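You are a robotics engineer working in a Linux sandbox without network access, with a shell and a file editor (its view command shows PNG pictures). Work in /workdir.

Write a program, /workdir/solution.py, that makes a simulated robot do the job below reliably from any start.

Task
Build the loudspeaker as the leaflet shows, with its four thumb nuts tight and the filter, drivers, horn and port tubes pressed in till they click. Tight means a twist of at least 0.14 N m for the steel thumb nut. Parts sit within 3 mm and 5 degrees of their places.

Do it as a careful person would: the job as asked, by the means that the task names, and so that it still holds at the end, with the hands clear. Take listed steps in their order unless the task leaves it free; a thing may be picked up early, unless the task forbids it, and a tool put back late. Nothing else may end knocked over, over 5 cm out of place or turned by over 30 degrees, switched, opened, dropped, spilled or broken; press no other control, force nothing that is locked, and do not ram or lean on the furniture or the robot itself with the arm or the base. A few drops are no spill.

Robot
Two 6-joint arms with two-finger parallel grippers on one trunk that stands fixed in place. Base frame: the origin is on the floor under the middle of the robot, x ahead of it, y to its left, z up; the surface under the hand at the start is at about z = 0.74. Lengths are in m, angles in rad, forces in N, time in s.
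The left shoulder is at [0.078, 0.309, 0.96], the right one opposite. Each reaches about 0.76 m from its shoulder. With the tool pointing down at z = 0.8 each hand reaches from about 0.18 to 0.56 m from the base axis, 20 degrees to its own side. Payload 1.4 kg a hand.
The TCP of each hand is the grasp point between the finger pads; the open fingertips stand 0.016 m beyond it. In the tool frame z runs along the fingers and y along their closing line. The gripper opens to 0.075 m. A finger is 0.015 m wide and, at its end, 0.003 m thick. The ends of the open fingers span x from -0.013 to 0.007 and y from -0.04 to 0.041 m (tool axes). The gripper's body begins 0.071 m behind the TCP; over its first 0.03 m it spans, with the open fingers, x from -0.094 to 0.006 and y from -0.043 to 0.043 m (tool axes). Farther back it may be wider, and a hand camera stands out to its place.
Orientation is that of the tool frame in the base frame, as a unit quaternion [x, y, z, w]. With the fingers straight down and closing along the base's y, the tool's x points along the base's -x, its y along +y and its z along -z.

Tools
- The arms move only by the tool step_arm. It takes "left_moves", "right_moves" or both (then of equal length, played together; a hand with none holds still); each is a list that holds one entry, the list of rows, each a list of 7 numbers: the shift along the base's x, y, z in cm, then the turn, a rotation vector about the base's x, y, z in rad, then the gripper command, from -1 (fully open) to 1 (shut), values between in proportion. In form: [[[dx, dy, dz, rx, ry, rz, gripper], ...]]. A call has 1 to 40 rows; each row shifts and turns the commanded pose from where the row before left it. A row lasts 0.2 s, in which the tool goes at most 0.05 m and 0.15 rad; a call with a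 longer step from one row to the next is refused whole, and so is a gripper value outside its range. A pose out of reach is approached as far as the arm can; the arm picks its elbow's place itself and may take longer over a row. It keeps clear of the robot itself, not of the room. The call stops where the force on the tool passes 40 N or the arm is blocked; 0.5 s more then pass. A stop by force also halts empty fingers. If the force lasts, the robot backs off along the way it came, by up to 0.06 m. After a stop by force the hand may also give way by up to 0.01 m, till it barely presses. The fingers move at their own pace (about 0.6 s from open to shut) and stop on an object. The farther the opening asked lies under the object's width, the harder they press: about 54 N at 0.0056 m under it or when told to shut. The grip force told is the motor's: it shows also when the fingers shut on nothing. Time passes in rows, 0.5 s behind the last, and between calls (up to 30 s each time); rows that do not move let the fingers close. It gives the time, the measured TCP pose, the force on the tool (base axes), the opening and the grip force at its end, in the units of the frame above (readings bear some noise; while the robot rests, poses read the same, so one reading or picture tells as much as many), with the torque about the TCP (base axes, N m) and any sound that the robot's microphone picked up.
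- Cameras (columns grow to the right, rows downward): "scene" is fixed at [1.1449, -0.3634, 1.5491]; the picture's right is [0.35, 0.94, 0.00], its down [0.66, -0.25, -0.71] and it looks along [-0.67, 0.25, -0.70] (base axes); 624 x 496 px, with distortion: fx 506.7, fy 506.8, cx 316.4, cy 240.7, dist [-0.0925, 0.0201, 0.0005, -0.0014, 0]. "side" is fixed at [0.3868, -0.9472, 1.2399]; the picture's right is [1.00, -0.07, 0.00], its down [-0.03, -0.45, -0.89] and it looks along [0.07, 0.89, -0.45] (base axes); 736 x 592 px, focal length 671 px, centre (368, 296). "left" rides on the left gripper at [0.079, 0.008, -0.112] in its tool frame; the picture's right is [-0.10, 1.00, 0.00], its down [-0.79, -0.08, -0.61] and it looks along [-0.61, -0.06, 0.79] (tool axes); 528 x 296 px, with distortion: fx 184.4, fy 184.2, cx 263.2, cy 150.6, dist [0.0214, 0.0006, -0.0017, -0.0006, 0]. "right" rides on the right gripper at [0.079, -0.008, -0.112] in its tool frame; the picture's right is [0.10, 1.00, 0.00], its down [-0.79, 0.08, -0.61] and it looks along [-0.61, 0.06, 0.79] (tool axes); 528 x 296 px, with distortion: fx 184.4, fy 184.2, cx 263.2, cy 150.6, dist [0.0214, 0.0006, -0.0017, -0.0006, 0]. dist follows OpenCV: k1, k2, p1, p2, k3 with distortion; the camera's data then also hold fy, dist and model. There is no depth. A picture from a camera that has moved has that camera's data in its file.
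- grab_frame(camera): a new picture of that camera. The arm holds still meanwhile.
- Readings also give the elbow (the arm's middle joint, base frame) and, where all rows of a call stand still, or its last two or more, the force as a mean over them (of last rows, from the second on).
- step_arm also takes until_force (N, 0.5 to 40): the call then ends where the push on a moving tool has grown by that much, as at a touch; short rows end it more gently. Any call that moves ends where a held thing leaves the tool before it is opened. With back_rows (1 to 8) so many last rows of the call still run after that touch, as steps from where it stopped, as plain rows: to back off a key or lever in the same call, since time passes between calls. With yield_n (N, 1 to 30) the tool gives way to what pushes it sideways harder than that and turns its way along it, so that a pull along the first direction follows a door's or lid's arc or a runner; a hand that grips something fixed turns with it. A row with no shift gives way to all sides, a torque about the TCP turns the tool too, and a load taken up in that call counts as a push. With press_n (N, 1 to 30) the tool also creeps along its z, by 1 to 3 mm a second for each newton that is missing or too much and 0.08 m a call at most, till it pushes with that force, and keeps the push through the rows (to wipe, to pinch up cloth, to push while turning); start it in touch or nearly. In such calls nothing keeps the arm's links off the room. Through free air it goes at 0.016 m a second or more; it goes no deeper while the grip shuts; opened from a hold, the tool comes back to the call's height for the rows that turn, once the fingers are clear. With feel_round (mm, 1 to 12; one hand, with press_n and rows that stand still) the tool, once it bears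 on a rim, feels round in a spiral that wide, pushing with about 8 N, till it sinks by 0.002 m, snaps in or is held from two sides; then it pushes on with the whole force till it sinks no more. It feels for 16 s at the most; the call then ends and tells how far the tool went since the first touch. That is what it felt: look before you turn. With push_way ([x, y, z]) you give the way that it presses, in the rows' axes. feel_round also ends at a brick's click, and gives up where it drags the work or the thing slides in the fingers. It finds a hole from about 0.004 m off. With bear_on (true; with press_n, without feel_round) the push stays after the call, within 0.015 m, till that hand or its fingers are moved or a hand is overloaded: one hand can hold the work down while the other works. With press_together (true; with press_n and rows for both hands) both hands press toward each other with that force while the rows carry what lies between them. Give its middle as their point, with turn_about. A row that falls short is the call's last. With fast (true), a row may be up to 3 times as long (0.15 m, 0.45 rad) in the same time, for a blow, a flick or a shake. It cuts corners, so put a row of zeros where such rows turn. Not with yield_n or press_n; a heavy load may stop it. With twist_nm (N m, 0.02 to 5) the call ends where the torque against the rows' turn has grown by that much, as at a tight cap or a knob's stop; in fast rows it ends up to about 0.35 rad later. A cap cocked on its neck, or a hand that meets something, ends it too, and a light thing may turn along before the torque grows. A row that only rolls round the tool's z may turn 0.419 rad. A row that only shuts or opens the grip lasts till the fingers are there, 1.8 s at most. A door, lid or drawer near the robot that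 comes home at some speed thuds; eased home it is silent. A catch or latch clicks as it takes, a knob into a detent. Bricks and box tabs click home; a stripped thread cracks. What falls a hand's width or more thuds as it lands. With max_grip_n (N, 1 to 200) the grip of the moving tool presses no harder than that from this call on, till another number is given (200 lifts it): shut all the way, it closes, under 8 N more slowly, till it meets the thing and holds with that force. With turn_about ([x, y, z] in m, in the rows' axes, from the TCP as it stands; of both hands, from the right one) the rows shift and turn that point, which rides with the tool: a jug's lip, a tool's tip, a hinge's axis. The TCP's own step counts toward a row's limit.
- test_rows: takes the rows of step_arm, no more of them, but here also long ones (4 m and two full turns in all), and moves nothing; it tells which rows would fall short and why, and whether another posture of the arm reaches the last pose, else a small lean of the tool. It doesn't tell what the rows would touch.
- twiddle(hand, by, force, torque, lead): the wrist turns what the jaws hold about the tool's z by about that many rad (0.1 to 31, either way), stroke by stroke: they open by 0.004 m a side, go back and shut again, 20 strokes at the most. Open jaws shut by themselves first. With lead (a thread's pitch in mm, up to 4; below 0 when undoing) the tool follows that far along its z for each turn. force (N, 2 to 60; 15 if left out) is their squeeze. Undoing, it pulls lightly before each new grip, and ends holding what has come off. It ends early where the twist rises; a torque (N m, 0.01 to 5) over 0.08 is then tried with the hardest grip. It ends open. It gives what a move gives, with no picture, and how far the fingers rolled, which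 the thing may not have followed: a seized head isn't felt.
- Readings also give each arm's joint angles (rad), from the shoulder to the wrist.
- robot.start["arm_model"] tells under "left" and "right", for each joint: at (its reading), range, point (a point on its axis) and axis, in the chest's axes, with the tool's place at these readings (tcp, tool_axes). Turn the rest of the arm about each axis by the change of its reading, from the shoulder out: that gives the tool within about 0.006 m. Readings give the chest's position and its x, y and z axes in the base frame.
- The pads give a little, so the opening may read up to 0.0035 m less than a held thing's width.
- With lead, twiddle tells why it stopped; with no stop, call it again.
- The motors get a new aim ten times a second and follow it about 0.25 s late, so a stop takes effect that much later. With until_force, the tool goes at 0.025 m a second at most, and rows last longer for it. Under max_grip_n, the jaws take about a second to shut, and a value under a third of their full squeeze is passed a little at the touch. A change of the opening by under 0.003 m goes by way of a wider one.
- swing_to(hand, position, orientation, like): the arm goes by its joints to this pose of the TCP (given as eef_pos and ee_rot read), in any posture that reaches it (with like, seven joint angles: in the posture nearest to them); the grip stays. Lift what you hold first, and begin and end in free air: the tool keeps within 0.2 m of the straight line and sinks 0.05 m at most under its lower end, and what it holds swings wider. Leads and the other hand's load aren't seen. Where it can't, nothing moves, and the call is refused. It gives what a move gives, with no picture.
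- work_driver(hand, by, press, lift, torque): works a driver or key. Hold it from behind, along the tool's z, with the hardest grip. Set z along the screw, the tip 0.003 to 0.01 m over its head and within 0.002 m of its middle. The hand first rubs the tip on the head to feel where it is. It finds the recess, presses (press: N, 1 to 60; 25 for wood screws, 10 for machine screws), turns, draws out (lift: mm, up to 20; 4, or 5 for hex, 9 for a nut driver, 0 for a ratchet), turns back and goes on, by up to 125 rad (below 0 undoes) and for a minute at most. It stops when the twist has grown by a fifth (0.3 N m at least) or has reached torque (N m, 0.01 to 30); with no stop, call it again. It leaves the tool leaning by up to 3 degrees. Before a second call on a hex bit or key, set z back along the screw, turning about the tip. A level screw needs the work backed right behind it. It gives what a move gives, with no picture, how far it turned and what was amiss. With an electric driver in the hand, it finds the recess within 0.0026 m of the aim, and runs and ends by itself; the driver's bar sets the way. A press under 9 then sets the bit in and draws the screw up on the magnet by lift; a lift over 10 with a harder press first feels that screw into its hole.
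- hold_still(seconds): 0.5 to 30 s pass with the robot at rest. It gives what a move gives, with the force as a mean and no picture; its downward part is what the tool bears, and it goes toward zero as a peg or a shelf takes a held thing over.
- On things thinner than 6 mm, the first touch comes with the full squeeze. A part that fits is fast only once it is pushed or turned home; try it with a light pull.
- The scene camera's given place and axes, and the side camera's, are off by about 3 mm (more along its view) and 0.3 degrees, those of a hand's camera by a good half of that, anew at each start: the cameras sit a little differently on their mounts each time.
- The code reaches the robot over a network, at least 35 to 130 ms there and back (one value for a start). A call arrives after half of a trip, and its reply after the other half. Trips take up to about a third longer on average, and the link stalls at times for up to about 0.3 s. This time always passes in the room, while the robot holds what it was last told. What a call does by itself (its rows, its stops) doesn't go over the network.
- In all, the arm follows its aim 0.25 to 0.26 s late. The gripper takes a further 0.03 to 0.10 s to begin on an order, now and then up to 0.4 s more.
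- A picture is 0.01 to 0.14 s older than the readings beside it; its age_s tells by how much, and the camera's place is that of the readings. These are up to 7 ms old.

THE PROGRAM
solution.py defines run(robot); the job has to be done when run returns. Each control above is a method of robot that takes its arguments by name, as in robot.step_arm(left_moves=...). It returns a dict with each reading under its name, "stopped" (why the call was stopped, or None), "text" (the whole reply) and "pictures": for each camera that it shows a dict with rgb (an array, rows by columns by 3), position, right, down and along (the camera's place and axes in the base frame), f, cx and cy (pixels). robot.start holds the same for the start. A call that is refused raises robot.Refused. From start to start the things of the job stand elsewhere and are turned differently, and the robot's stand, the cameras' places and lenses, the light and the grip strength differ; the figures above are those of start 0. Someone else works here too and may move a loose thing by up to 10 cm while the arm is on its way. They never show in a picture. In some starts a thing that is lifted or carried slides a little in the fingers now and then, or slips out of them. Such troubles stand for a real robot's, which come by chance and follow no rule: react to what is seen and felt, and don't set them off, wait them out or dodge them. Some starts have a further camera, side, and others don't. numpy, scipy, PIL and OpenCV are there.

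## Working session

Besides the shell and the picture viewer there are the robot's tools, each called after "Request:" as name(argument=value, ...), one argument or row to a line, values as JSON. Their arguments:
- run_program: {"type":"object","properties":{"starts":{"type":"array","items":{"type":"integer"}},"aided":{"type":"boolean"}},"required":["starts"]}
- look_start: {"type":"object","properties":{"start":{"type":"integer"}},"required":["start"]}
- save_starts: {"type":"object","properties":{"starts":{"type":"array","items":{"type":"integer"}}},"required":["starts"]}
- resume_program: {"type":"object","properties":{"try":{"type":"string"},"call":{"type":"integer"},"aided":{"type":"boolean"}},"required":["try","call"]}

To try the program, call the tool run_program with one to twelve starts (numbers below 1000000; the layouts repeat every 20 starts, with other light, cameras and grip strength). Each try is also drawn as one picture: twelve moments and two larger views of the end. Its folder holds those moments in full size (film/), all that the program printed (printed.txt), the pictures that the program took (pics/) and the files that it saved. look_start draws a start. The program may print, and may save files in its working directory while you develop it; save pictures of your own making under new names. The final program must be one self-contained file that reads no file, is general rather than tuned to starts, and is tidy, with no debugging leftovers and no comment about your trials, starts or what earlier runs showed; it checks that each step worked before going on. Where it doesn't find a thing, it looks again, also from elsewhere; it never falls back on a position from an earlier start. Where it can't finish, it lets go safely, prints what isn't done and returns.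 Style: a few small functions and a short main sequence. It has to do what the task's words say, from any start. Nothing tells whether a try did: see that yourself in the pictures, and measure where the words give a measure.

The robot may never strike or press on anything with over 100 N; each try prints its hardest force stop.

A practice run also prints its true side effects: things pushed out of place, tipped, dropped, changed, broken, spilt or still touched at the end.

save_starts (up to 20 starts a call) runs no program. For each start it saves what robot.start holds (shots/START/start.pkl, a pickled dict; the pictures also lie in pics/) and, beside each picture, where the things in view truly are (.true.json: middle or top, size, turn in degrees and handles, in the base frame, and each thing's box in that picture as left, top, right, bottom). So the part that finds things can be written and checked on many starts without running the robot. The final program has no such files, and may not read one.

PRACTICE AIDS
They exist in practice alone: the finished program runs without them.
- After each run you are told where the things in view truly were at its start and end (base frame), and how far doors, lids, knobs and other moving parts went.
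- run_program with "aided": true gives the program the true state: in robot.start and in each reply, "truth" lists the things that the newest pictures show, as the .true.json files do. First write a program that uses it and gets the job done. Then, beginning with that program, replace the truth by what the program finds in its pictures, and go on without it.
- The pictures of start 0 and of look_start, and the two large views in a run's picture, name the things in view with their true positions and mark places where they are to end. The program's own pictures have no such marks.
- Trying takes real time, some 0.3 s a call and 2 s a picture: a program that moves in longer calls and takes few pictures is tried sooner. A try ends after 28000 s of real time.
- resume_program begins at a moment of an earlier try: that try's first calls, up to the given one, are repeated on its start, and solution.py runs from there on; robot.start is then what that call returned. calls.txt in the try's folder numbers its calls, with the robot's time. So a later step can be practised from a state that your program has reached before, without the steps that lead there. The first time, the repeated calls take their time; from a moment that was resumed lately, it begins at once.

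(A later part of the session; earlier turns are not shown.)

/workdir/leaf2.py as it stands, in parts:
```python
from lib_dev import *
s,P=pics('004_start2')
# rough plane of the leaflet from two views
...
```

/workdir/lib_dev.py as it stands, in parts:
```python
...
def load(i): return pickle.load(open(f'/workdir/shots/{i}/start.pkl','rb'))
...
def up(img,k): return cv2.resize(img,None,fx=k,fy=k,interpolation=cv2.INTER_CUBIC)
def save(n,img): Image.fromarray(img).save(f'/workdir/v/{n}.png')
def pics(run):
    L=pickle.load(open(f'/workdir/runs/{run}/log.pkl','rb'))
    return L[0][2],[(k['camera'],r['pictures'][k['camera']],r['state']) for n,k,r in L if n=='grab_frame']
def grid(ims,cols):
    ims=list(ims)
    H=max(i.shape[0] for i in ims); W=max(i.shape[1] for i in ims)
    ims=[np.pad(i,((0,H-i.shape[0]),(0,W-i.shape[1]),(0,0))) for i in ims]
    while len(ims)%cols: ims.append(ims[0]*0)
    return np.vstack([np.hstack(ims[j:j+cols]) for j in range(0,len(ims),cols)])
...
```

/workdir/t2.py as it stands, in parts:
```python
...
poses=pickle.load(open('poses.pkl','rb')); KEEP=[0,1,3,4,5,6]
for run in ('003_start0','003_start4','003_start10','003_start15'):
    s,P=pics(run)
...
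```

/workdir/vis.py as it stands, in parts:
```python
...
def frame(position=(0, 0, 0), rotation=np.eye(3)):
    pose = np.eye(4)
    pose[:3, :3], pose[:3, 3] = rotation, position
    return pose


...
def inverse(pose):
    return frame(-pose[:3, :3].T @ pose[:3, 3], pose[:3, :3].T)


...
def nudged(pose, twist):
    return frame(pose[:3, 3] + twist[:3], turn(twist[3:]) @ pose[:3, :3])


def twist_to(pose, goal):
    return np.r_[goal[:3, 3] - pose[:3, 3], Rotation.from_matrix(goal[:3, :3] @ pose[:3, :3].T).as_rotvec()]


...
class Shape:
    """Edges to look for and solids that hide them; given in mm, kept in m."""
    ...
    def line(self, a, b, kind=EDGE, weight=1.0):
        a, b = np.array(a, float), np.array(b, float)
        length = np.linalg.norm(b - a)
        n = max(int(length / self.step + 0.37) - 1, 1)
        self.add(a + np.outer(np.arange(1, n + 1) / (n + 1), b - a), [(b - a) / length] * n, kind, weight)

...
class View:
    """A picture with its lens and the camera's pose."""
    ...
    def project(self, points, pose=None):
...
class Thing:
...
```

```bash
cd /workdir; export OMP_NUM_THREADS=1 OPENBLAS_NUM_THREADS=1; python -c "import matplotlib" ; cat > fr.py <<'E'
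from lib_dev import *; from kin import *
KEEP=[0,1,3,4,5,6]
def data(run,h='right'):
    L=pickle.load(open(f'/workdir/runs/{run}/log.pkl','rb')); K=Kin(L[0][2],h); C=[];Q=[];N=[];E=[]
    for n,k,r in L:
        if n!='step_arm' or h+'_moves' not in k: continue
        q=np.array(r[h+'_joint angles'])[KEEP]; qc,_=K.ik(r['cmd'][h],q)
        T=np.eye(4); T[:3,3]=r[h+'_eef_pos']; T[:3,:3]=Rot.from_quat(r[h+'_ee_rot']).as_matrix(); qm,_=K.ik(T,q)
        C.append(qc);Q.append(q);E.append(qm);N.append(len(k[h+'_moves'][0]))
    return map(np.array,(C,Q,E,N))
if __name__=='__main__':
  ims=[]
  for run in ('005_start1','005_start3'):
    C,Q,E,N=data(run); print((Q-E).mean(0)*1000,(Q-E).std(0)*1000)
    C,E=C[7:],E[7:]
    for j in range(6):
        im=np.full((170,800,3),255,np.uint8); sc=[3000,3000,3000,1200,1200,1200][j]; m=C[:,j].mean()
        for X,col in ((C,(0,0,255)),(E,(255,0,0))):
            pts=np.c_[np.arange(len(X))*5.5,85-(X[:,j]-m)*sc]; cv2.polylines(im,[(pts*16).astype(np.int32)],False,col,1,cv2.LINE_AA,4)
        ims.append(im)
  save('a',grid([ims[i//2+6*(i%2)] for i in range(12)],2))
  s,P=pics('005_start3'); save('b',grid([up(p['rgb'][::-1,::-1][110:,100:430].copy(),2.4) for c,p,_ in P],2))
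E
python fr.py
```

```text
[-0.45262347 -0.65522173  1.69269554 -1.22513328  0.01291478 -0.21472964] [0.69327106 1.16625527 2.12217316 1.89711357 1.07475227 1.01425122]
[ 0.19468931  0.10647229  0.02030851 -0.15712157 -0.04876367  0.34963135] [0.70875259 1.19541776 2.09197243 1.85203017 1.1608152  0.99915154]Traceback (most recent call last):
  File "<string>", line 1, in <module>
    import matplotlib
ModuleNotFoundError: No module named 'matplotlib'
```

View /workdir/v/a.png

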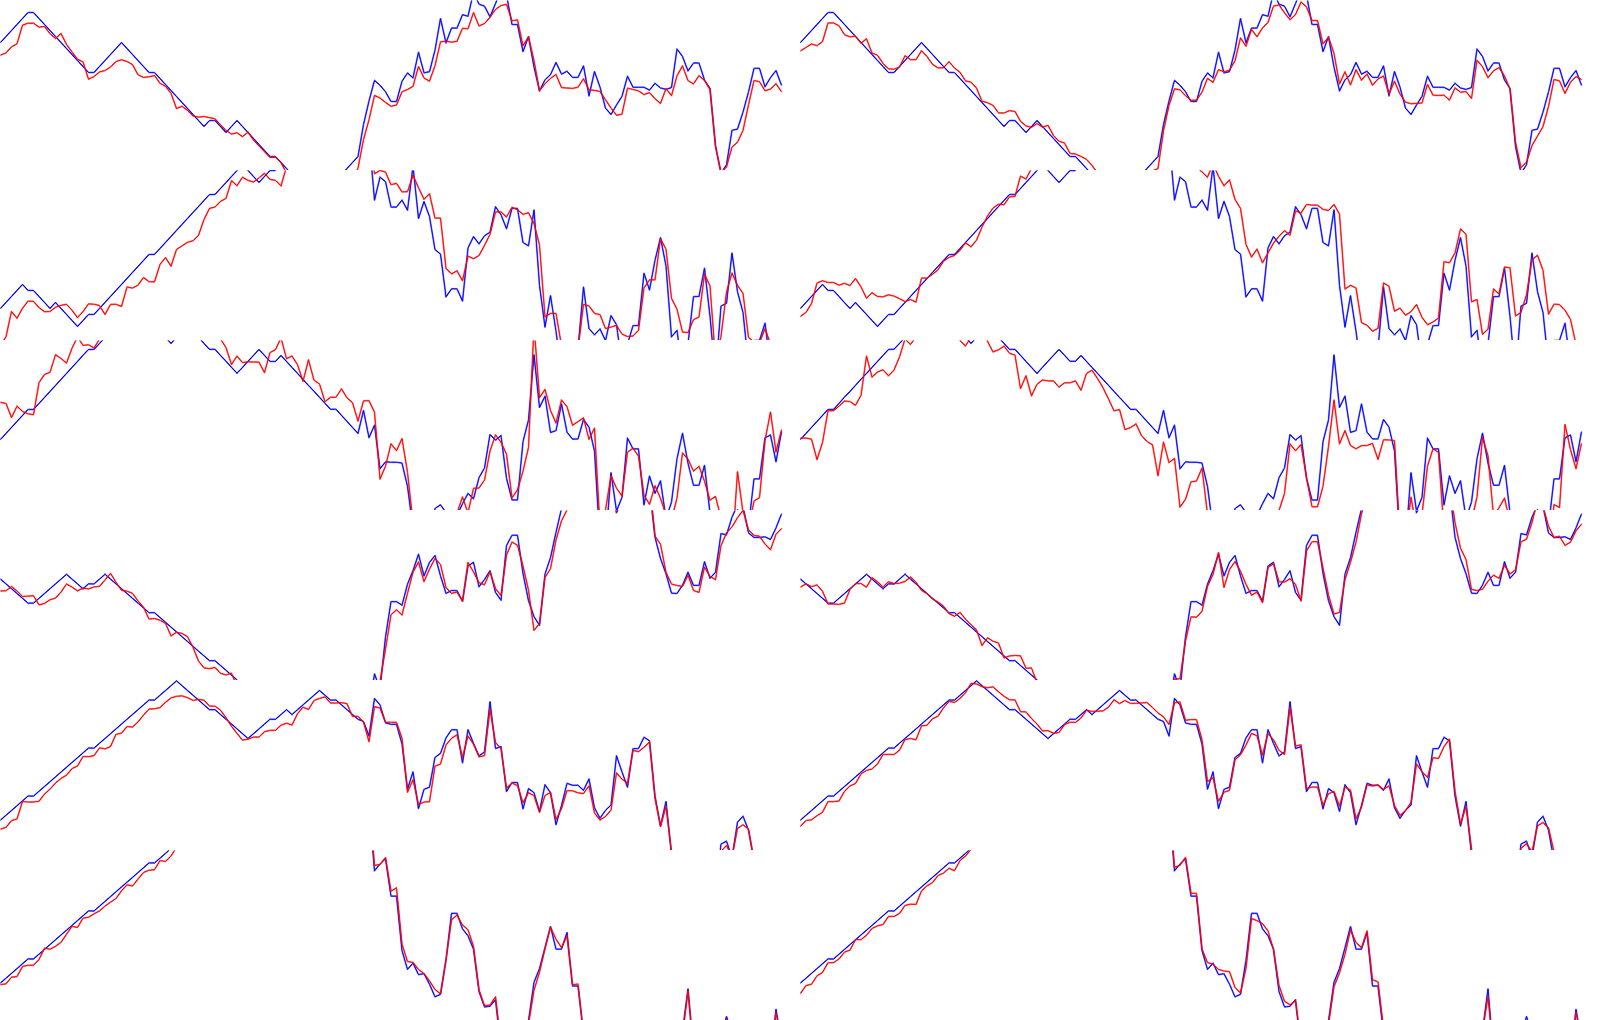

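View /workdir/v/b.png

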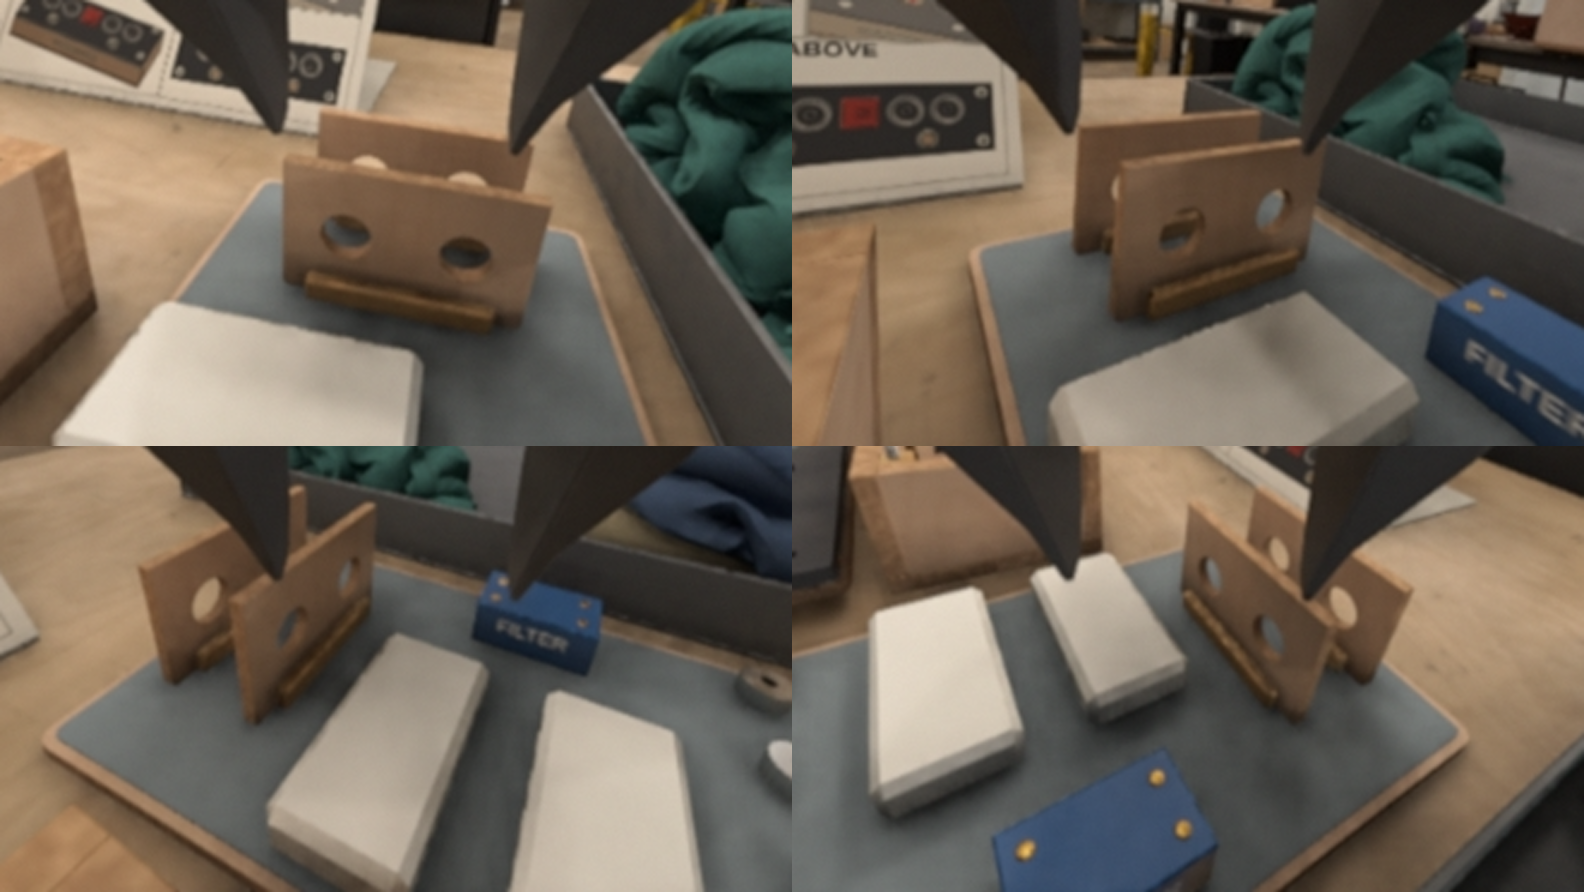

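```bash
cd /workdir; export OMP_NUM_THREADS=1 OPENBLAS_NUM_THREADS=1; cat > t.py <<'E'
from fr import *
np.set_printoptions(precision=1,suppress=True,linewidth=170)
ims=[]
for run in ('005_start1','005_start3'):
    C,Q,E,N=data(run); C,Q=C[7:],Q[7:]
    for j in range(6):
        im=np.full((170,800,3),255,np.uint8); sc=5000
        d=np.r_[0,np.diff(Q[:,j])]; e=Q[:,j]-C[:,j]; im[85]=200; im[35]=230; im[135]=230
        pts=np.c_[np.arange(len(e))*5.5,85-e*sc]; cv2.polylines(im,[(pts*16).astype(np.int32)],False,(150,150,150),1,cv2.LINE_AA,4)
        for p,x in zip(pts,d): cv2.circle(im,tuple(int(v) for v in p),2,(255,0,0) if x>5e-4 else (0,0,255) if x<-5e-4 else (0,160,0),-1)
        ims.append(im)
save('a',grid([ims[i//2+6*(i%2)] for i in range(12)],2))
L=pickle.load(open('runs/005_start3/log.pkl','rb'))
for n,k,r in L[30:36]: print(r['right_joint angles'],r['right_eef_pos'],r['right_ee_rot'],r['right_contact_force'],r['clock'])
print(L[35][2]['text']); print(L[35][2].keys())
E
python t.py
```

```text
[0.417, 0.77, 0.0, 1.192, 0.731, 1.84, 0.433] [0.5473, -0.1134, 0.879] [0.038, 0.966, -0.028, 0.255] [-0.2, 0.3, 0.5] 33.4
[0.421, 0.77, 0.0, 1.194, 0.735, 1.848, 0.44] [0.5454, -0.1134, 0.8777] [0.04, 0.966, -0.032, 0.254] [-9.6, -5.6, -1.2] 34.4
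[0.419, 0.77, 0.0, 1.196, 0.737, 1.848, 0.44] [0.5453, -0.1143, 0.8777] [0.041, 0.966, -0.033, 0.253] [-1.9, -1.2, -0.8] 35.1
[0.419, 0.77, 0.0, 1.196, 0.735, 1.848, 0.44] [0.5456, -0.114, 0.8776] [0.041, 0.966, -0.032, 0.254] [-0.2, -0.6, 0.6] 35.9
[0.422, 0.777, 0.0, 1.201, 0.724, 1.861, 0.452] [0.5461, -0.1137, 0.8737] [0.046, 0.965, -0.036, 0.255] [9.4, 3.9, 1.0] 36.7
[0.419, 0.778, 0.0, 1.201, 0.723, 1.859, 0.456] [0.5463, -0.1146, 0.8729] [0.049, 0.965, -0.036, 0.255] [-1.8, -1.6, -0.3] 37.4
clock: 37.4
left_eef_pos: [0.2821, 0.4319, 1.002]
left_ee_rot: [-0.001, 1.0, 0.007, 0.0]
left_contact_force: [-0.2, 0.1, 0.6]
left_moment: [-0.01, 0.0, -0.02]
left_gripper_width: 0.0747
left_grip_force: 0.2
left_joint angles: [-0.454, 0.091, 0.0, 1.644, 1.401, 1.583, -0.452]
left_elbow: [0.0998, 0.3208, 1.2247]
right_eef_pos: [0.5463, -0.1146, 0.8729]
right_ee_rot: [0.049, 0.965, -0.036, 0.255]
right_contact_force: [-1.8, -1.6, -0.3]
right_moment: [0.04, 0.01, 0.06]
right_gripper_width: 0.0748
right_grip_force: 0.1
right_joint angles: [0.419, 0.778, 0.0, 1.201, 0.723, 1.859, 0.456]
right_elbow: [0.2502, -0.2168, 1.1503]
right joints allow a turn about the tool's z of: [1.571, -2.618]
chest position: [-0.0001, 0.0001, 0.9599]
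chest axes: [[1.0, 0.0, 0.0], [0.0, 1.0, 0.0], [0.0, 0.0, 1.0]]
dict_keys(['stopped', 'text', 'clock', 'left_eef_pos', 'left_ee_rot', 'left_contact_force', 'left_moment', 'left_gripper_width', 'left_grip_force', 'left_joint angles', 'left_elbow', 'right_eef_pos', 'right_ee_rot', 'right_contact_force', 'right_moment', 'right_gripper_width', 'right_grip_force', 'right_joint angles', 'right_elbow', "right joints allow a turn about the tool's z of", 'chest position', 'chest axes', 'pictures', 'real', 'cmd'])
```

View /workdir/v/a.png

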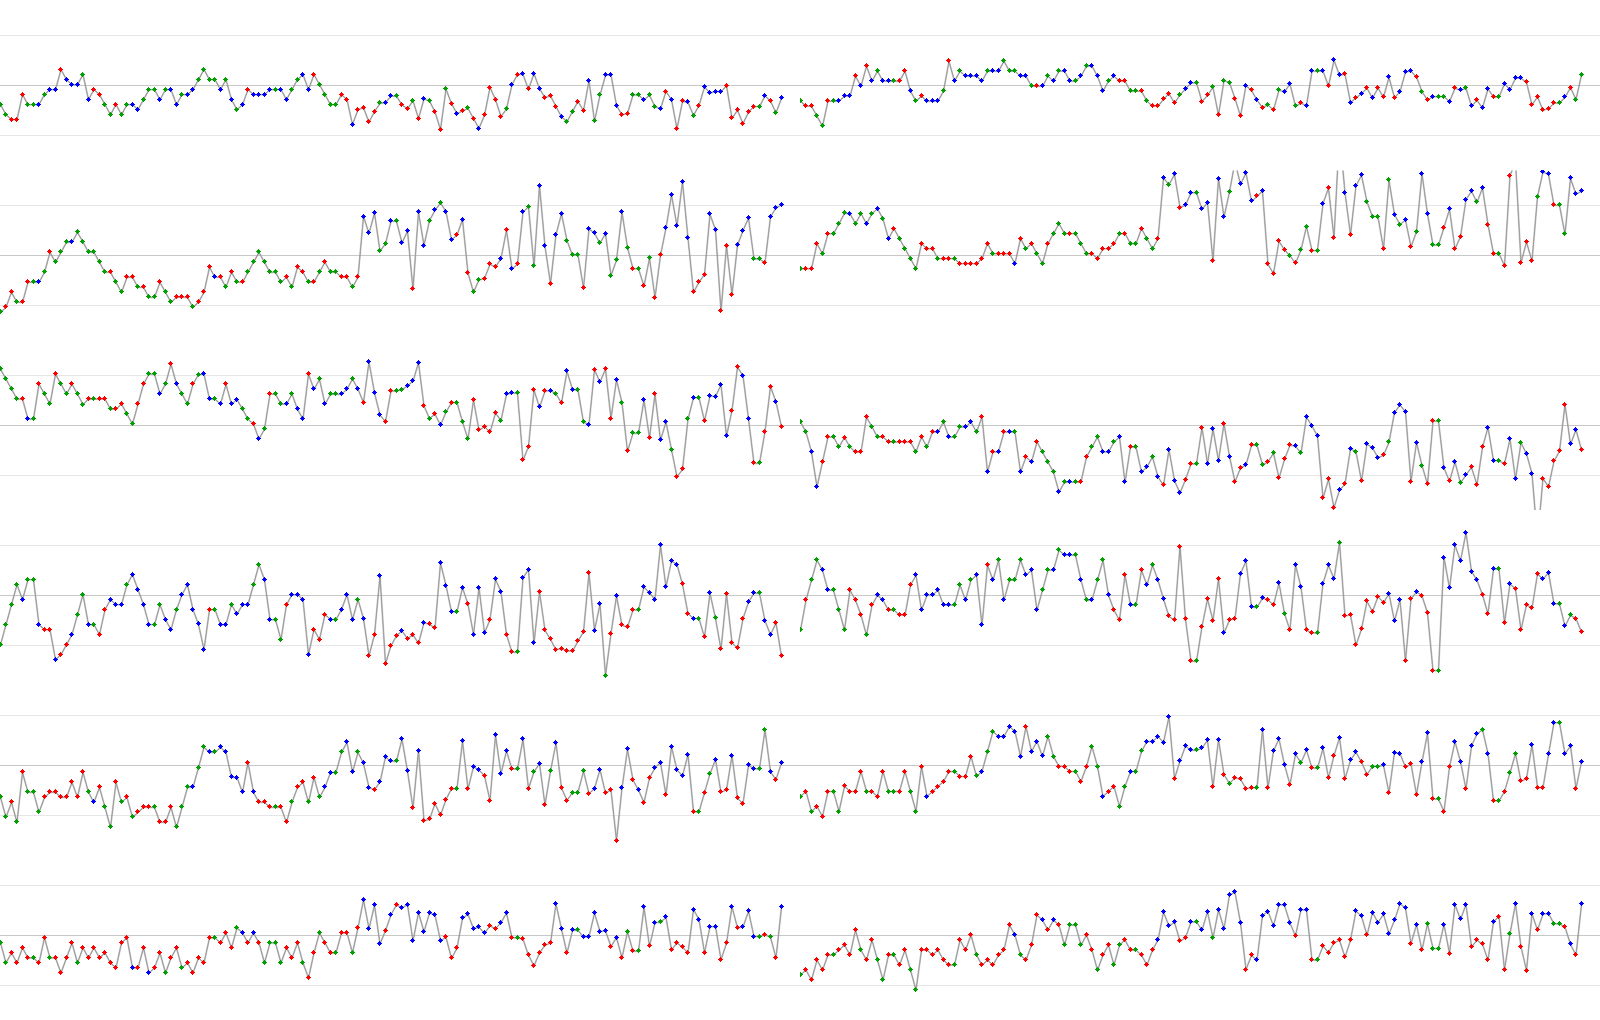

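```bash
cd /workdir; export OMP_NUM_THREADS=1 OPENBLAS_NUM_THREADS=1; cat > t.py <<'E'
from fr import *
np.set_printoptions(precision=2,suppress=True,linewidth=170)
L=pickle.load(open('runs/005_start3/log.pkl','rb'))
A=np.array([np.r_[r['left_joint angles'],r['left_eef_pos'],r['left_ee_rot']] for n,k,r in L if n=='step_arm'])
print(A.std(0)*1000); print((A[20:34]-A.mean(0))*1000)
p=[r for n,k,r in L if n=='grab_frame'][0]['pictures']['right']; print({k:v for k,v in p.items() if k!='rgb'})
C,Q,E,N=data('005_start3')
K=Kin(L[0][2],'right')
e=np.array([K.fk(a)[:3,3]-K.fk(b)[:3,3] for a,b in zip(Q,E)]); print(e.std(0)*1000)
i=[i for i in range(8,len(N)) if N[i]==3]
print((Q[i]-Q[np.array(i)-1])*1000)
print(np.array([K.fk(E[j])[:3,3]-K.fk(E[j-1])[:3,3] for j in i])*1000)
E
python t.py
```

```text
[0.   0.   0.   0.   0.   0.   0.   0.05 0.05 0.   0.08 0.   0.   0.  ]
[[ 0.    0.    0.   -0.   -0.    0.   -0.    0.04 -0.04  0.   -0.01  0.    0.    0.  ]
 [ 0.    0.    0.   -0.   -0.    0.   -0.    0.04 -0.04  0.   -0.01  0.    0.    0.  ]
 [ 0.    0.    0.   -0.   -0.    0.   -0.    0.04 -0.04  0.   -0.01  0.    0.    0.  ]
 [ 0.    0.    0.   -0.   -0.    0.   -0.    0.04 -0.04  0.   -0.01  0.    0.    0.  ]
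 [ 0.    0.    0.   -0.   -0.    0.   -0.    0.04 -0.04  0.   -0.01  0.    0.    0.  ]
 [ 0.    0.    0.   -0.   -0.    0.   -0.    0.04 -0.04  0.   -0.01  0.    0.    0.  ]
 [ 0.    0.    0.   -0.   -0.    0.   -0.    0.04 -0.04  0.   -0.01  0.    0.    0.  ]
 [ 0.    0.    0.   -0.   -0.    0.   -0.    0.04 -0.04  0.   -0.01  0.    0.    0.  ]
 [ 0.    0.    0.   -0.   -0.    0.   -0.    0.04 -0.04  0.   -0.01  0.    0.    0.  ]
 [ 0.    0.    0.   -0.   -0.    0.   -0.   -0.06 -0.04  0.   -0.01  0.    0.    0.  ]
 [ 0.    0.    0.   -0.   -0.    0.   -0.    0.04 -0.04  0.   -0.01  0.    0.    0.  ]
 [ 0.    0.    0.   -0.   -0.    0.   -0.   -0.06  0.06  0.   -0.01  0.    0.    0.  ]
 [ 0.    0.    0.   -0.   -0.    0.   -0.    0.04 -0.04  0.   -0.01  0.    0.    0.  ]
 [ 0.    0.    0.   -0.   -0.    0.   -0.    0.04 -0.04  0.   -0.01  0.    0.    0.  ]]
{'position': array([ 0.48, -0.41,  0.91]), 'right': array([-0.08,  1.  , -0.05]), 'down': array([0.38, 0.08, 0.92]), 'along': array([ 0.92,  0.05, -0.38]), 'f': 184.4, 'cx': 263.2, 'cy': 150.6, 'fy': 184.2, 'dist': array([ 0.02,  0.  , -0.  , -0.  ,  0.  ]), 'model': 'radial', 'age_s': 0.044}
[0.24 0.33 0.38]
[[ 0.  0.  0.  0.  0.  0.]
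 [ 0.  2.  0.  0.  0.  0.]
 [-4.  0.  0.  0.  0.  0.]
 [ 0. -2.  0.  0. -1. -2.]
 [ 0.  0.  0.  0.  0.  0.]
 [ 0.  0.  0.  0.  0.  0.]
 [ 0.  0.  0.  0.  0.  0.]
 [-2.  1.  0.  0.  0. -1.]
 [ 0.  0. -2.  0.  0.  0.]
 [ 2.  0. -2.  3.  0. -2.]
 [ 0.  0.  0.  0.  0.  0.]
 [ 0.  0.  0.  0.  0.  1.]
 [ 0.  0.  2.  0.  0.  0.]]
[[ 0.   0.   0. ]
 [-0.1 -0.1 -0.3]
 [ 0.5 -0.9 -0.5]
 [ 0.1 -0.1  0.1]
 [-0.  -0.1 -0.1]
 [-0.1  0.  -0.2]
 [-0.  -0.  -0.1]
 [ 0.6 -0.9 -0.3]
 [ 0.   0.   0. ]
 [-0.7  0.6  0.8]
 [-0.2  0.  -0.4]
 [-0.1  0.4  0.2]
 [ 0.1 -0.2  0.3]]
```

```bash
cd /workdir; export OMP_NUM_THREADS=1 OPENBLAS_NUM_THREADS=1; cat > t.py <<'E'
from fr import *
np.set_printoptions(precision=1,suppress=True,linewidth=170)
for run in ('005_start1','005_start3'):
    C,Q,E,N=data(run); C,Q,E=C[7:],Q[7:],E[7:]; M=(Q*2+E)/3
    L=pickle.load(open(f'runs/{run}/log.pkl','rb')); K=Kin(L[0][2],'right'); T,J=K.jac(Q[0]); res=[]
    for j in range(6):
        best=[]
        for b in np.arange(0,.012,.0005):
            s=0;S=[]
            for d in np.r_[0,np.diff(C[:,j])]: s=np.clip(s+d,-b,b); S.append(s)
            r=M[:,j]-C[:,j]+np.array(S); best.append((r[3:].std(),b,r))
        sd,b,r=min(best,key=lambda t:t[0]); res.append(r-r.mean()); r0=r-r.mean()
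        print(run,j,'b %.1f mean %.1f sd %.1f (raw %.1f) sd small %.1f large %.1f'%(b*1e3,r.mean()*1e3,sd*1e3,best[0][0]*1e3,r[3:66].std()*1e3,r[68:].std()*1e3),'acf',[round(float(np.mean(r0[k:]*r0[:-k])/r0.var()),2) for k in (1,2,4,8)])
    X=np.array(res).T@J.T*1000; print('cart',X.std(0),X[3:66].std(0),'raw',((M-C)@J.T*1000).std(0),'diff',np.diff(X,axis=0).std(0)); print(np.corrcoef(np.array(res)))
E
python t.py
```

```text
005_start1 0 b 3.0 mean -3.0 sd 1.9 (raw 2.6) sd small 1.9 large 1.9 acf [0.48, 0.18, 0.06, -0.13]
005_start1 1 b 6.5 mean 0.8 sd 2.5 (raw 5.8) sd small 2.1 large 2.7 acf [0.46, 0.29, 0.31, 0.18]
005_start1 2 b 2.5 mean 3.8 sd 4.0 (raw 4.6) sd small 3.1 large 4.2 acf [0.5, 0.28, 0.26, 0.21]
005_start1 3 b 3.5 mean -4.2 sd 3.9 (raw 5.1) sd small 3.6 large 4.0 acf [0.34, 0.11, 0.1, -0.04]
005_start1 4 b 4.0 mean -3.2 sd 2.8 (raw 4.4) sd small 2.9 large 2.7 acf [0.29, 0.13, -0.01, 0.12]
005_start1 5 b 3.5 mean -0.1 sd 2.1 (raw 3.6) sd small 2.1 large 2.0 acf [0.22, 0.21, 0.05, -0.0]
cart [0.8 0.9 1.1 2.6 3.5 2.5] [0.7 0.9 0.6 2.3 3.  2.3] raw [1.1 1.4 2.8 4.1 5.9 5.5] diff [0.8 0.9 1.3 3.1 4.3 3. ]
[[ 1.   0.  -0.  -0.1  0.4  0.3]
 [ 0.   1.  -0.7  0.4  0.3  0.2]
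 [-0.  -0.7  1.  -0.6 -0.2 -0.1]
 [-0.1  0.4 -0.6  1.   0.   0. ]
 [ 0.4  0.3 -0.2  0.   1.   0.4]
 [ 0.3  0.2 -0.1  0.   0.4  1. ]]
005_start3 0 b 3.5 mean -1.3 sd 1.8 (raw 2.6) sd small 1.8 large 1.7 acf [0.32, 0.17, 0.01, 0.03]
005_start3 1 b 6.5 mean 7.0 sd 2.5 (raw 5.9) sd small 2.2 large 2.7 acf [0.57, 0.39, 0.12, -0.03]
005_start3 2 b 1.0 mean -5.6 sd 4.3 (raw 4.4) sd small 3.8 large 4.5 acf [0.48, 0.31, 0.17, 0.08]
005_start3 3 b 3.5 mean -0.9 sd 4.0 (raw 5.2) sd small 3.2 large 4.5 acf [0.27, 0.09, -0.11, -0.01]
005_start3 4 b 4.5 mean 0.2 sd 2.4 (raw 4.5) sd small 2.7 large 2.1 acf [0.32, 0.18, 0.14, -0.09]
005_start3 5 b 4.0 mean 0.2 sd 2.0 (raw 4.0) sd small 2.2 large 1.9 acf [0.19, -0.04, -0.03, 0.0]
cart [0.8 1.  1.4 2.4 3.6 2.8] [0.6 1.  1.  2.2 2.5 2.9] raw [1.2 1.4 2.7 4.4 5.7 5.6] diff [1.  1.1 1.5 2.9 4.8 3. ]
[[ 1.  -0.  -0.2  0.   0.2  0.1]
 [-0.   1.  -0.5  0.3  0.   0.3]
 [-0.2 -0.5  1.  -0.6 -0.1 -0.2]
 [ 0.   0.3 -0.6  1.   0.   0.2]
 [ 0.2  0.  -0.1  0.   1.   0.3]
 [ 0.1  0.3 -0.2  0.2  0.3  1. ]]
```

```bash
cd /workdir; export OMP_NUM_THREADS=1 OPENBLAS_NUM_THREADS=1
cat > t.py <<'E'
from lib_dev import *
s,P=pics('004_start2')
ims=[]
for i in (0,2):
    c,p,st=P[i]; im=(255*(p['rgb'][110:240,110:410]/255)**.6).astype(np.uint8); im=up(im,5)
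    for u in range(0,1500,100): cv2.line(im,(u,0),(u,8),(0,0,255)); cv2.putText(im,str(u),(u,20),0,.4,(0,0,255))
    for v in range(0,650,100): cv2.line(im,(0,v),(8,v),(0,0,255)); cv2.putText(im,str(v),(10,v),0,.4,(0,0,255))
    ims.append(im)
save('a',grid(ims,1))
E
python t.py
```

```text
(no output)
```

View /workdir/v/a.png

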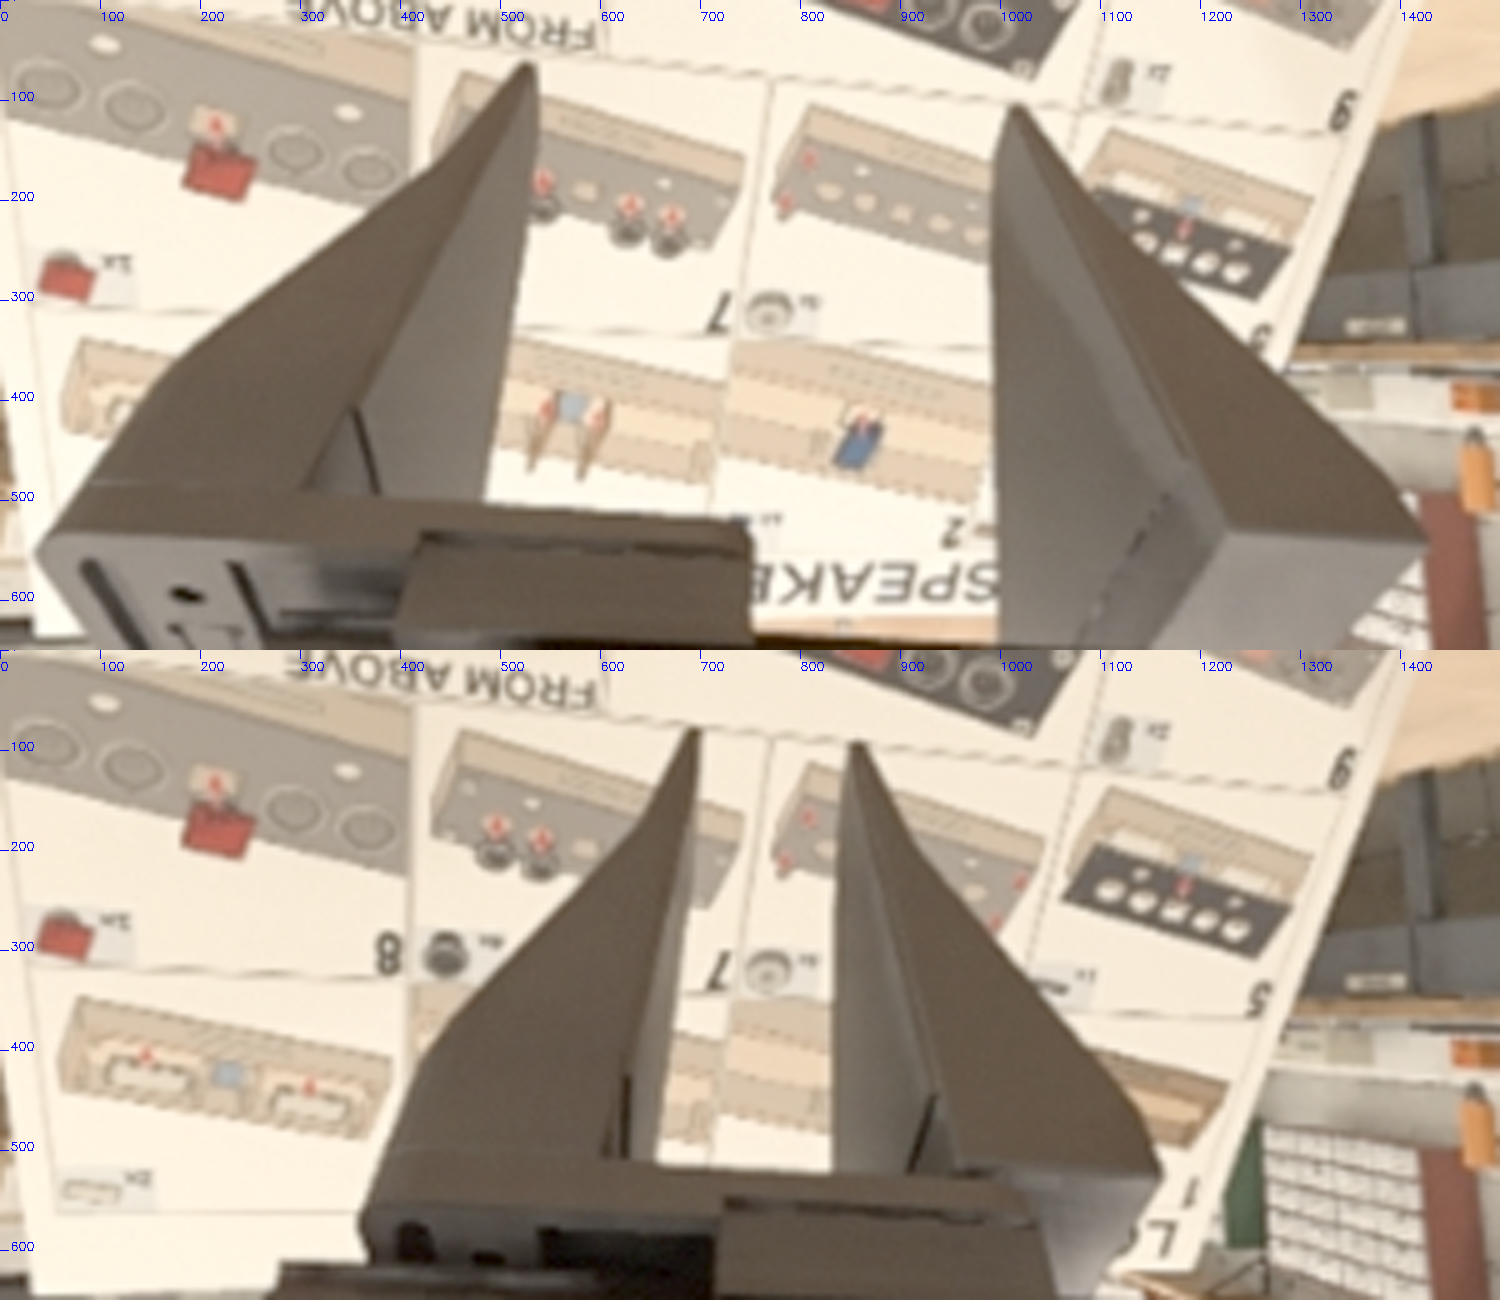

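```bash
cd /workdir; export OMP_NUM_THREADS=1 OPENBLAS_NUM_THREADS=1; cat > fing.py <<'E'
from lib_dev import *; from vis import *
from scipy.optimize import least_squares
np.set_printoptions(precision=2,suppress=True,linewidth=170)
def toolpose(st,h): return frame(st[h+'_eef_pos'],Rotation.from_quat(st[h+'_ee_rot']).as_matrix())
M={}
for h in ('right','left'):
    Ms=[inverse(toolpose(load(i),h))@View(load(i)['pictures'][h]).pose for i in range(20)]
    tw=np.array([twist_to(Ms[0],m) for m in Ms]); M[h]=nudged(Ms[0],tw.mean(0)); print(h,tw.std(0)*1000, M[h][:3,3]*1000, Rotation.from_matrix(M[h][:3,:3]).as_rotvec()*1000)
    print([ (load(i)['pictures'][h]['f'],load(i)['pictures'][h]['cx']) for i in range(5)])
s,P=pics('004_start2'); V=View(P[0][1]); V.pose=M['right']
obs=dict(a0=(518,64,686,81),a1=(440,163,643,173),a2=(175,362,440,378),a3=(35,552,360,568),a4=(745,520,1030,535),a5=(482,500,656,515),a6=(541,130,699,140),a7=(533,66,699,82),
 b0=(1024,105,863,93),b1=(1100,210,912,197),b2=(1378,468,1118,445),b3=(1428,540,1165,520),b5=(999,540,833,520),b6=(991,170,838,160),b7=(1008,105,850,93))
X={}
for n,o in obs.items():
    k=-1 if n[0]=='a' else 1; uv=(np.array(o).reshape(2,2)+.5)/5-.5+110
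    r=least_squares(lambda x:(V.project((np.array([x+[0,k*37.5,0],x+[0,k*11.4,0]]))*MM)-uv).ravel(),np.zeros(3)); X[n]=r.x; print(n,r.x,r.fun)
pickle.dump((M,X),open('fing.pkl','wb'))
E
python fing.py
```

```text
right [0.37 0.46 0.12 1.11 0.89 1.39] [  78.85   -7.77 -112.09] [-533.13 -483.85 1415.27]
[(184.4, 263.2), (184.4, 263.2), (184.4, 263.2), (184.4, 263.2), (184.4, 263.2)]
left [0.91 1.07 0.25 0.78 0.97 1.23] [  79.1     8.08 -112.99] [-496.26 -547.3  1601.74]
[(184.4, 263.2), (184.4, 263.2), (184.4, 263.2), (184.4, 263.2), (184.4, 263.2)]
a0 [ 4.39 -1.66 14.59] [-0.02  0.24  0.02 -0.24]
a1 [  6.09  -5.49 -13.97] [ 0.05 -0.61 -0.05  0.62]
a2 [  3.1  -22.72 -47.7 ] [ 0.   -0.04 -0.    0.04]
a3 [  2.58 -23.71 -68.48] [-0.01  0.18  0.01 -0.18]
a4 [  5.81  35.04 -63.98] [ 0.01 -0.16 -0.01  0.16]
a5 [-45.59  -0.91 -29.79] [-0.03  0.55  0.03 -0.55]
a6 [-8.25  0.92 16.32] [ 0.02 -0.3  -0.02  0.3 ]
a7 [ 3.6   0.35 15.86] [-0.01  0.16  0.01 -0.16]
b0 [ 4.81  3.64 14.71] [-0.01  0.15  0.01 -0.15]
b1 [  5.23   8.   -12.56] [-0.01  0.16  0.01 -0.16]
b2 [  8.65  22.1  -55.61] [ 0.04 -0.57 -0.04  0.56]
b3 [  4.19  26.7  -60.47] [ 0.02 -0.31 -0.02  0.31]
b5 [-45.73   3.41 -30.19] [ 0.06 -1.03 -0.06  1.02]
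b6 [-8.38  1.57 14.7 ] [-0.02  0.22  0.02 -0.22]
b7 [ 3.14  1.99 17.18] [-0.01  0.13  0.01 -0.13]
```

```bash
cd /workdir; export OMP_NUM_THREADS=1 OPENBLAS_NUM_THREADS=1; cat > fing2.py <<'E'
from lib_dev import *; from vis import *
from scipy.optimize import least_squares
np.set_printoptions(precision=2,suppress=True,linewidth=170)
M,X=pickle.load(open('fing.pkl','rb'))
def toolpose(st,h): return frame(st[h+'_eef_pos'],Rotation.from_quat(st[h+'_ee_rot']).as_matrix())
for h in M:
    Ms=[inverse(toolpose(st,h))@View(p).pose for run in ('003_start0','003_start4','003_start10','003_start15') for c,p,st in pics(run)[1] if c==h]
    tw=np.array([twist_to(Ms[0],m) for m in Ms]); M[h]=nudged(Ms[0],tw.mean(0)); print(h,tw.std(0)*1000, M[h][:3,3]*1000, M[h][:3,:3].T*100)
print(set((load(i)['pictures'][h]['f'],load(i)['pictures'][h]['cx']) for i in range(20) for h in M))
X['a8']=X['a4']-[0,40,0]
segs=['a0a1','a1a2','a2a3','a8a4','a5a6','a6a7','a7a0','b0b1','b1b2','b2b3','b5b6','b6b7','b7b0']
items=[(i,h,load(i)['pictures'][h],load(i)[h+'_gripper_width']) for i in range(20) for h in M]
for i in (2,5):
    P=pics(f'004_start{i}')[1]; items+=[(i,P[k][0],P[k][1],P[k][2][P[k][0]+'_gripper_width']) for k in (0,1,2,3,13,14,15,16)]
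def vert(X,n,h,w): return (X[n]+[0,(-1 if n[0]=='a' else 1)*w*500,0])*[1,1 if h=='right' else -1,1]
names=list(X); keys=sorted({(i,h) for i,h,_,_ in items})
for it in range(2):
    data=[]
    for i,h,p,w in items:
        V=View(p); V.pose=M[h]; s=Shape(2); use=[g for g in segs if w>.02 or g[1] not in '567' and g!='a8a4']
        if w<.06: use=[g for g in use if g!='a8a4']
        for g in use: s.line(vert(X,g[:2],h,w),vert(X,g[2:],h,w))
        m=fit(V,[Thing('f',s,np.eye(4),[1e-5]*6)],[.003]*3+[.004]*3,(7,4,2.5))
        off=((V.project(m.local)-m.pixels)*m.normal).sum(1)+m.error; ok=m.trust>.6
        data.append((keys.index((i,h)),h,w,V,[use[t] for t in m.tag[ok]],(m.pixels+off[:,None]*m.normal)[ok]))
    def res(x,jac=False):
        Y=dict(zip(names,x[:3*len(names)].reshape(-1,3))); tw=x[3*len(names):].reshape(-1,6); out=[]
        for k,h,w,V,gs,px in data:
            uv=dict(zip(names,V.project(np.array([vert(Y,n,h,w) for n in names])*MM,nudged(M[h],tw[k]*MM))))
            a=np.array([uv[g[:2]] for g in gs]); d=np.array([uv[g[2:]] for g in gs])-a; e=px-a
            out.append((d[:,0]*e[:,1]-d[:,1]*e[:,0])/np.linalg.norm(d,axis=1)/.5)
        return np.concatenate(out+[(tw/[1.7,1.7,1.7,3,3,3]).ravel(),(x[:3*len(names)]-x0[:3*len(names)])/2])
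    x0=np.r_[np.concatenate([X[n] for n in names]),np.zeros(6*len(keys))]
    x=x0.copy()
    for _ in range(2):
        r=res(x); J=np.array([res(x+1e-3*e)-r for e in np.eye(len(x))]).T/1e-3; w=1/np.sqrt(1+(r/1.5)**2); x-=np.linalg.lstsq(J*w[:,None],r*w,rcond=None)[0]
    X=dict(zip(names,x[:3*len(names)].reshape(-1,3))); tw=x[3*len(names):].reshape(-1,6); print('rms px',res(x)[:-400].std()*.5,'mount sd',tw.std(0),tw[::2].mean(0),tw[1::2].mean(0))
for n in X: print(n,X[n])
for i in (0,4,10,15): print(i,[tw[keys.index((i,h))] for h in ('right','left')])
pickle.dump((M,X),open('fing2.pkl','wb'))
E
time python fing2.py; python t2.py | grep -v '^   '
```

```text
right [0.35 0.43 0.23 1.1  1.13 1.42] [  78.8   -8.  -111.9] [[  9.71  99.53   0.03]
 [-78.7    7.69 -61.21]
 [-60.92   5.92  79.08]]
left [0.57 0.98 0.4  1.16 1.04 1.68] [  79.37    8.35 -113.45] [[ -9.76  99.52   0.04]
 [-78.7   -7.69 -61.22]
 [-60.92  -6.    79.07]]
{(184.4, 263.2)}
rms px 0.26792061277763807 mount sd [1.38 0.97 1.57 1.71 1.71 1.31] [-0.67 -0.78  0.95  0.05  0.21  0.74] [ 0.01 -0.14 -0.43  0.27 -0.21  0.67]
rms px 0.28078607389408555 mount sd [1.38 0.92 1.4  1.83 1.76 1.31] [-0.43 -0.59  0.75  0.16  0.19  0.84] [ 0.21 -0.3  -0.45  0.35 -0.23  0.97]
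a0 [ 7.03 -2.4  11.76]
a1 [  8.    -6.65 -15.63]
a2 [  7.21 -22.66 -51.9 ]
a3 [  5.11 -24.3  -68.6 ]
a4 [  7.19  35.   -65.39]
a5 [-45.41  -2.31 -30.11]
a6 [-7.49 -0.27 13.19]
a7 [ 4.02 -1.22 17.26]
b0 [ 6.57  1.55 12.8 ]
b1 [  7.72   5.53 -15.02]
b2 [  7.92  22.67 -56.26]
b3 [  4.71  25.71 -61.5 ]
b5 [-44.64   1.4  -30.8 ]
b6 [-7.07 -0.22 13.92]
b7 [ 3.37  0.8  17.18]
a8 [  7.13  -5.   -64.87]
0 [array([-1.53, -0.99, -0.48,  1.79,  0.7 ,  0.43]), array([-0.26,  0.33,  0.99, -2.65, -1.69, -0.45])]
4 [array([-0.26, -0.73, -0.09, -0.38,  1.24, -0.1 ]), array([-0.16, -2.81,  0.77,  0.21,  1.08,  2.48])]
10 [array([ 1.47, -0.5 , -0.99,  1.18,  1.56,  1.69]), array([-2.4 , -0.33,  1.32,  0.39, -0.95,  0.07])]
15 [array([ 2.07,  0.64,  0.19, -2.45,  1.25,  4.47]), array([-1.18,  0.19, -0.94, -0.47,  0.46,  3.76])]
003_start0 right [ 2.7 -8.2  8.9 -6.4 15.6 36.2 -0.5 -0.8  1.2  0.5 -0.3  1.3] res [0.7 0.8 0.6 3.1 4.5 2.5]
003_start0 right [  2.7 -16.4   5.2  -5.5  15.9  36.2  -0.4  -0.8   2.4  -0.   -0.4   1.3   4.2   2.3  30.    7.1] res [0.7 0.8 0.6 3.4 2.8 2.5]
003_start0 left [  8.8 -24.4  44.9 -56.3  16.5  -0.3   1.3  -0.1  -1.8  -3.   -8.5   0. ] res [0.9 1.7 1.2 3.6 2.8 2.9]
003_start0 left [  8.3 -50.4  39.  -60.8  16.6  -0.7   0.4  -0.4  -0.9  -2.8  -5.9   0.2  12.7  15.3  -1.3  -0.1] res [0.8 1.7 1.2 2.8 2.  2.9]
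003_start4 right [  5.9 -18.1  24.4 -23.5  16.9  50.    1.4  -0.3   1.1   0.8  -5.    1.1] res [1.3 1.6 1.  4.6 5.6 2.9]
003_start4 right [  5.9 -32.4  26.2 -23.   17.2  50.1   1.5  -0.3   2.6   0.2  -4.9   1.1   7.9  -4.1  41.1   9. ] res [1.3 1.6 0.9 4.6 3.7 2.9]
003_start4 left [ -3.2  28.1 -36.   33.1  -8.1 -39.9   0.3  -2.5  -0.2   1.2   7.8   1.9] res [1.4 2.  0.7 4.5 2.  2.6]
003_start4 left [ -3.1  24.7 -24.6  32.2  -7.5 -39.8   0.5  -2.5  -0.1   1.7   7.4   2.    2.8 -13.9  17.4   5.5] res [1.4 2.  0.8 4.4 1.8 2.6]
003_start10 right [13.7 -9.2  8.6 -5.5 37.3  5.8  2.6  0.1  1.3  1.9 -2.8  0.1] res [1.3 0.8 0.8 4.1 5.3 2.7]
003_start10 right [ 13.7 -27.5  12.5  -5.6  37.6   5.8   2.7   0.1   2.7   1.3  -2.2   0.1  10.3  -5.4  37.    2.6] res [1.3 0.8 0.7 4.2 3.6 2.7]
003_start10 left [ -5.5 -21.5  40.3 -51.2 -18.6  31.9  -0.6  -0.1  -1.6   1.   -8.   -0.7] res [1.1 1.4 1.  3.3 2.6 3.2]
003_start10 left [ -6.1 -43.9  34.4 -55.1 -18.8  31.5  -1.5  -0.3  -1.    0.9  -5.5  -0.7  10.8  15.1  -7.4  -0.2] res [1.  1.4 1.  2.7 2.  3.2]
003_start15 right [ -1.  -13.7  20.9 -21.7   0.5  36.8   3.2   0.1   1.   -2.9  -0.3   0.5] res [1.  1.2 0.7 3.2 4.9 2. ]
003_start15 right [ -1.  -22.4  20.8 -21.1   0.8  36.8   3.3   0.2   2.1  -3.4  -0.4   0.5   4.8  -1.9  33.2   8.6] res [1.  1.2 0.7 3.3 3.2 2. ]
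003_start15 left [ 18.2   1.9   0.6  -5.2  37.1 -10.8   0.3  -0.4  -2.8  -3.1  -1.8   0.7] res [1.2 0.6 0.4 1.9 1.8 2.3]
003_start15 left [ 17.8 -17.2   8.6  -8.9  37.4 -11.1  -0.2  -0.6  -2.5  -2.7  -0.3   0.7  10.4  -3.4   6.6  -0.9] res [1.2 0.6 0.3 1.5 1.3 2.3]
real	0m18.885s
user	0m18.341s
sys	0m0.516s
```

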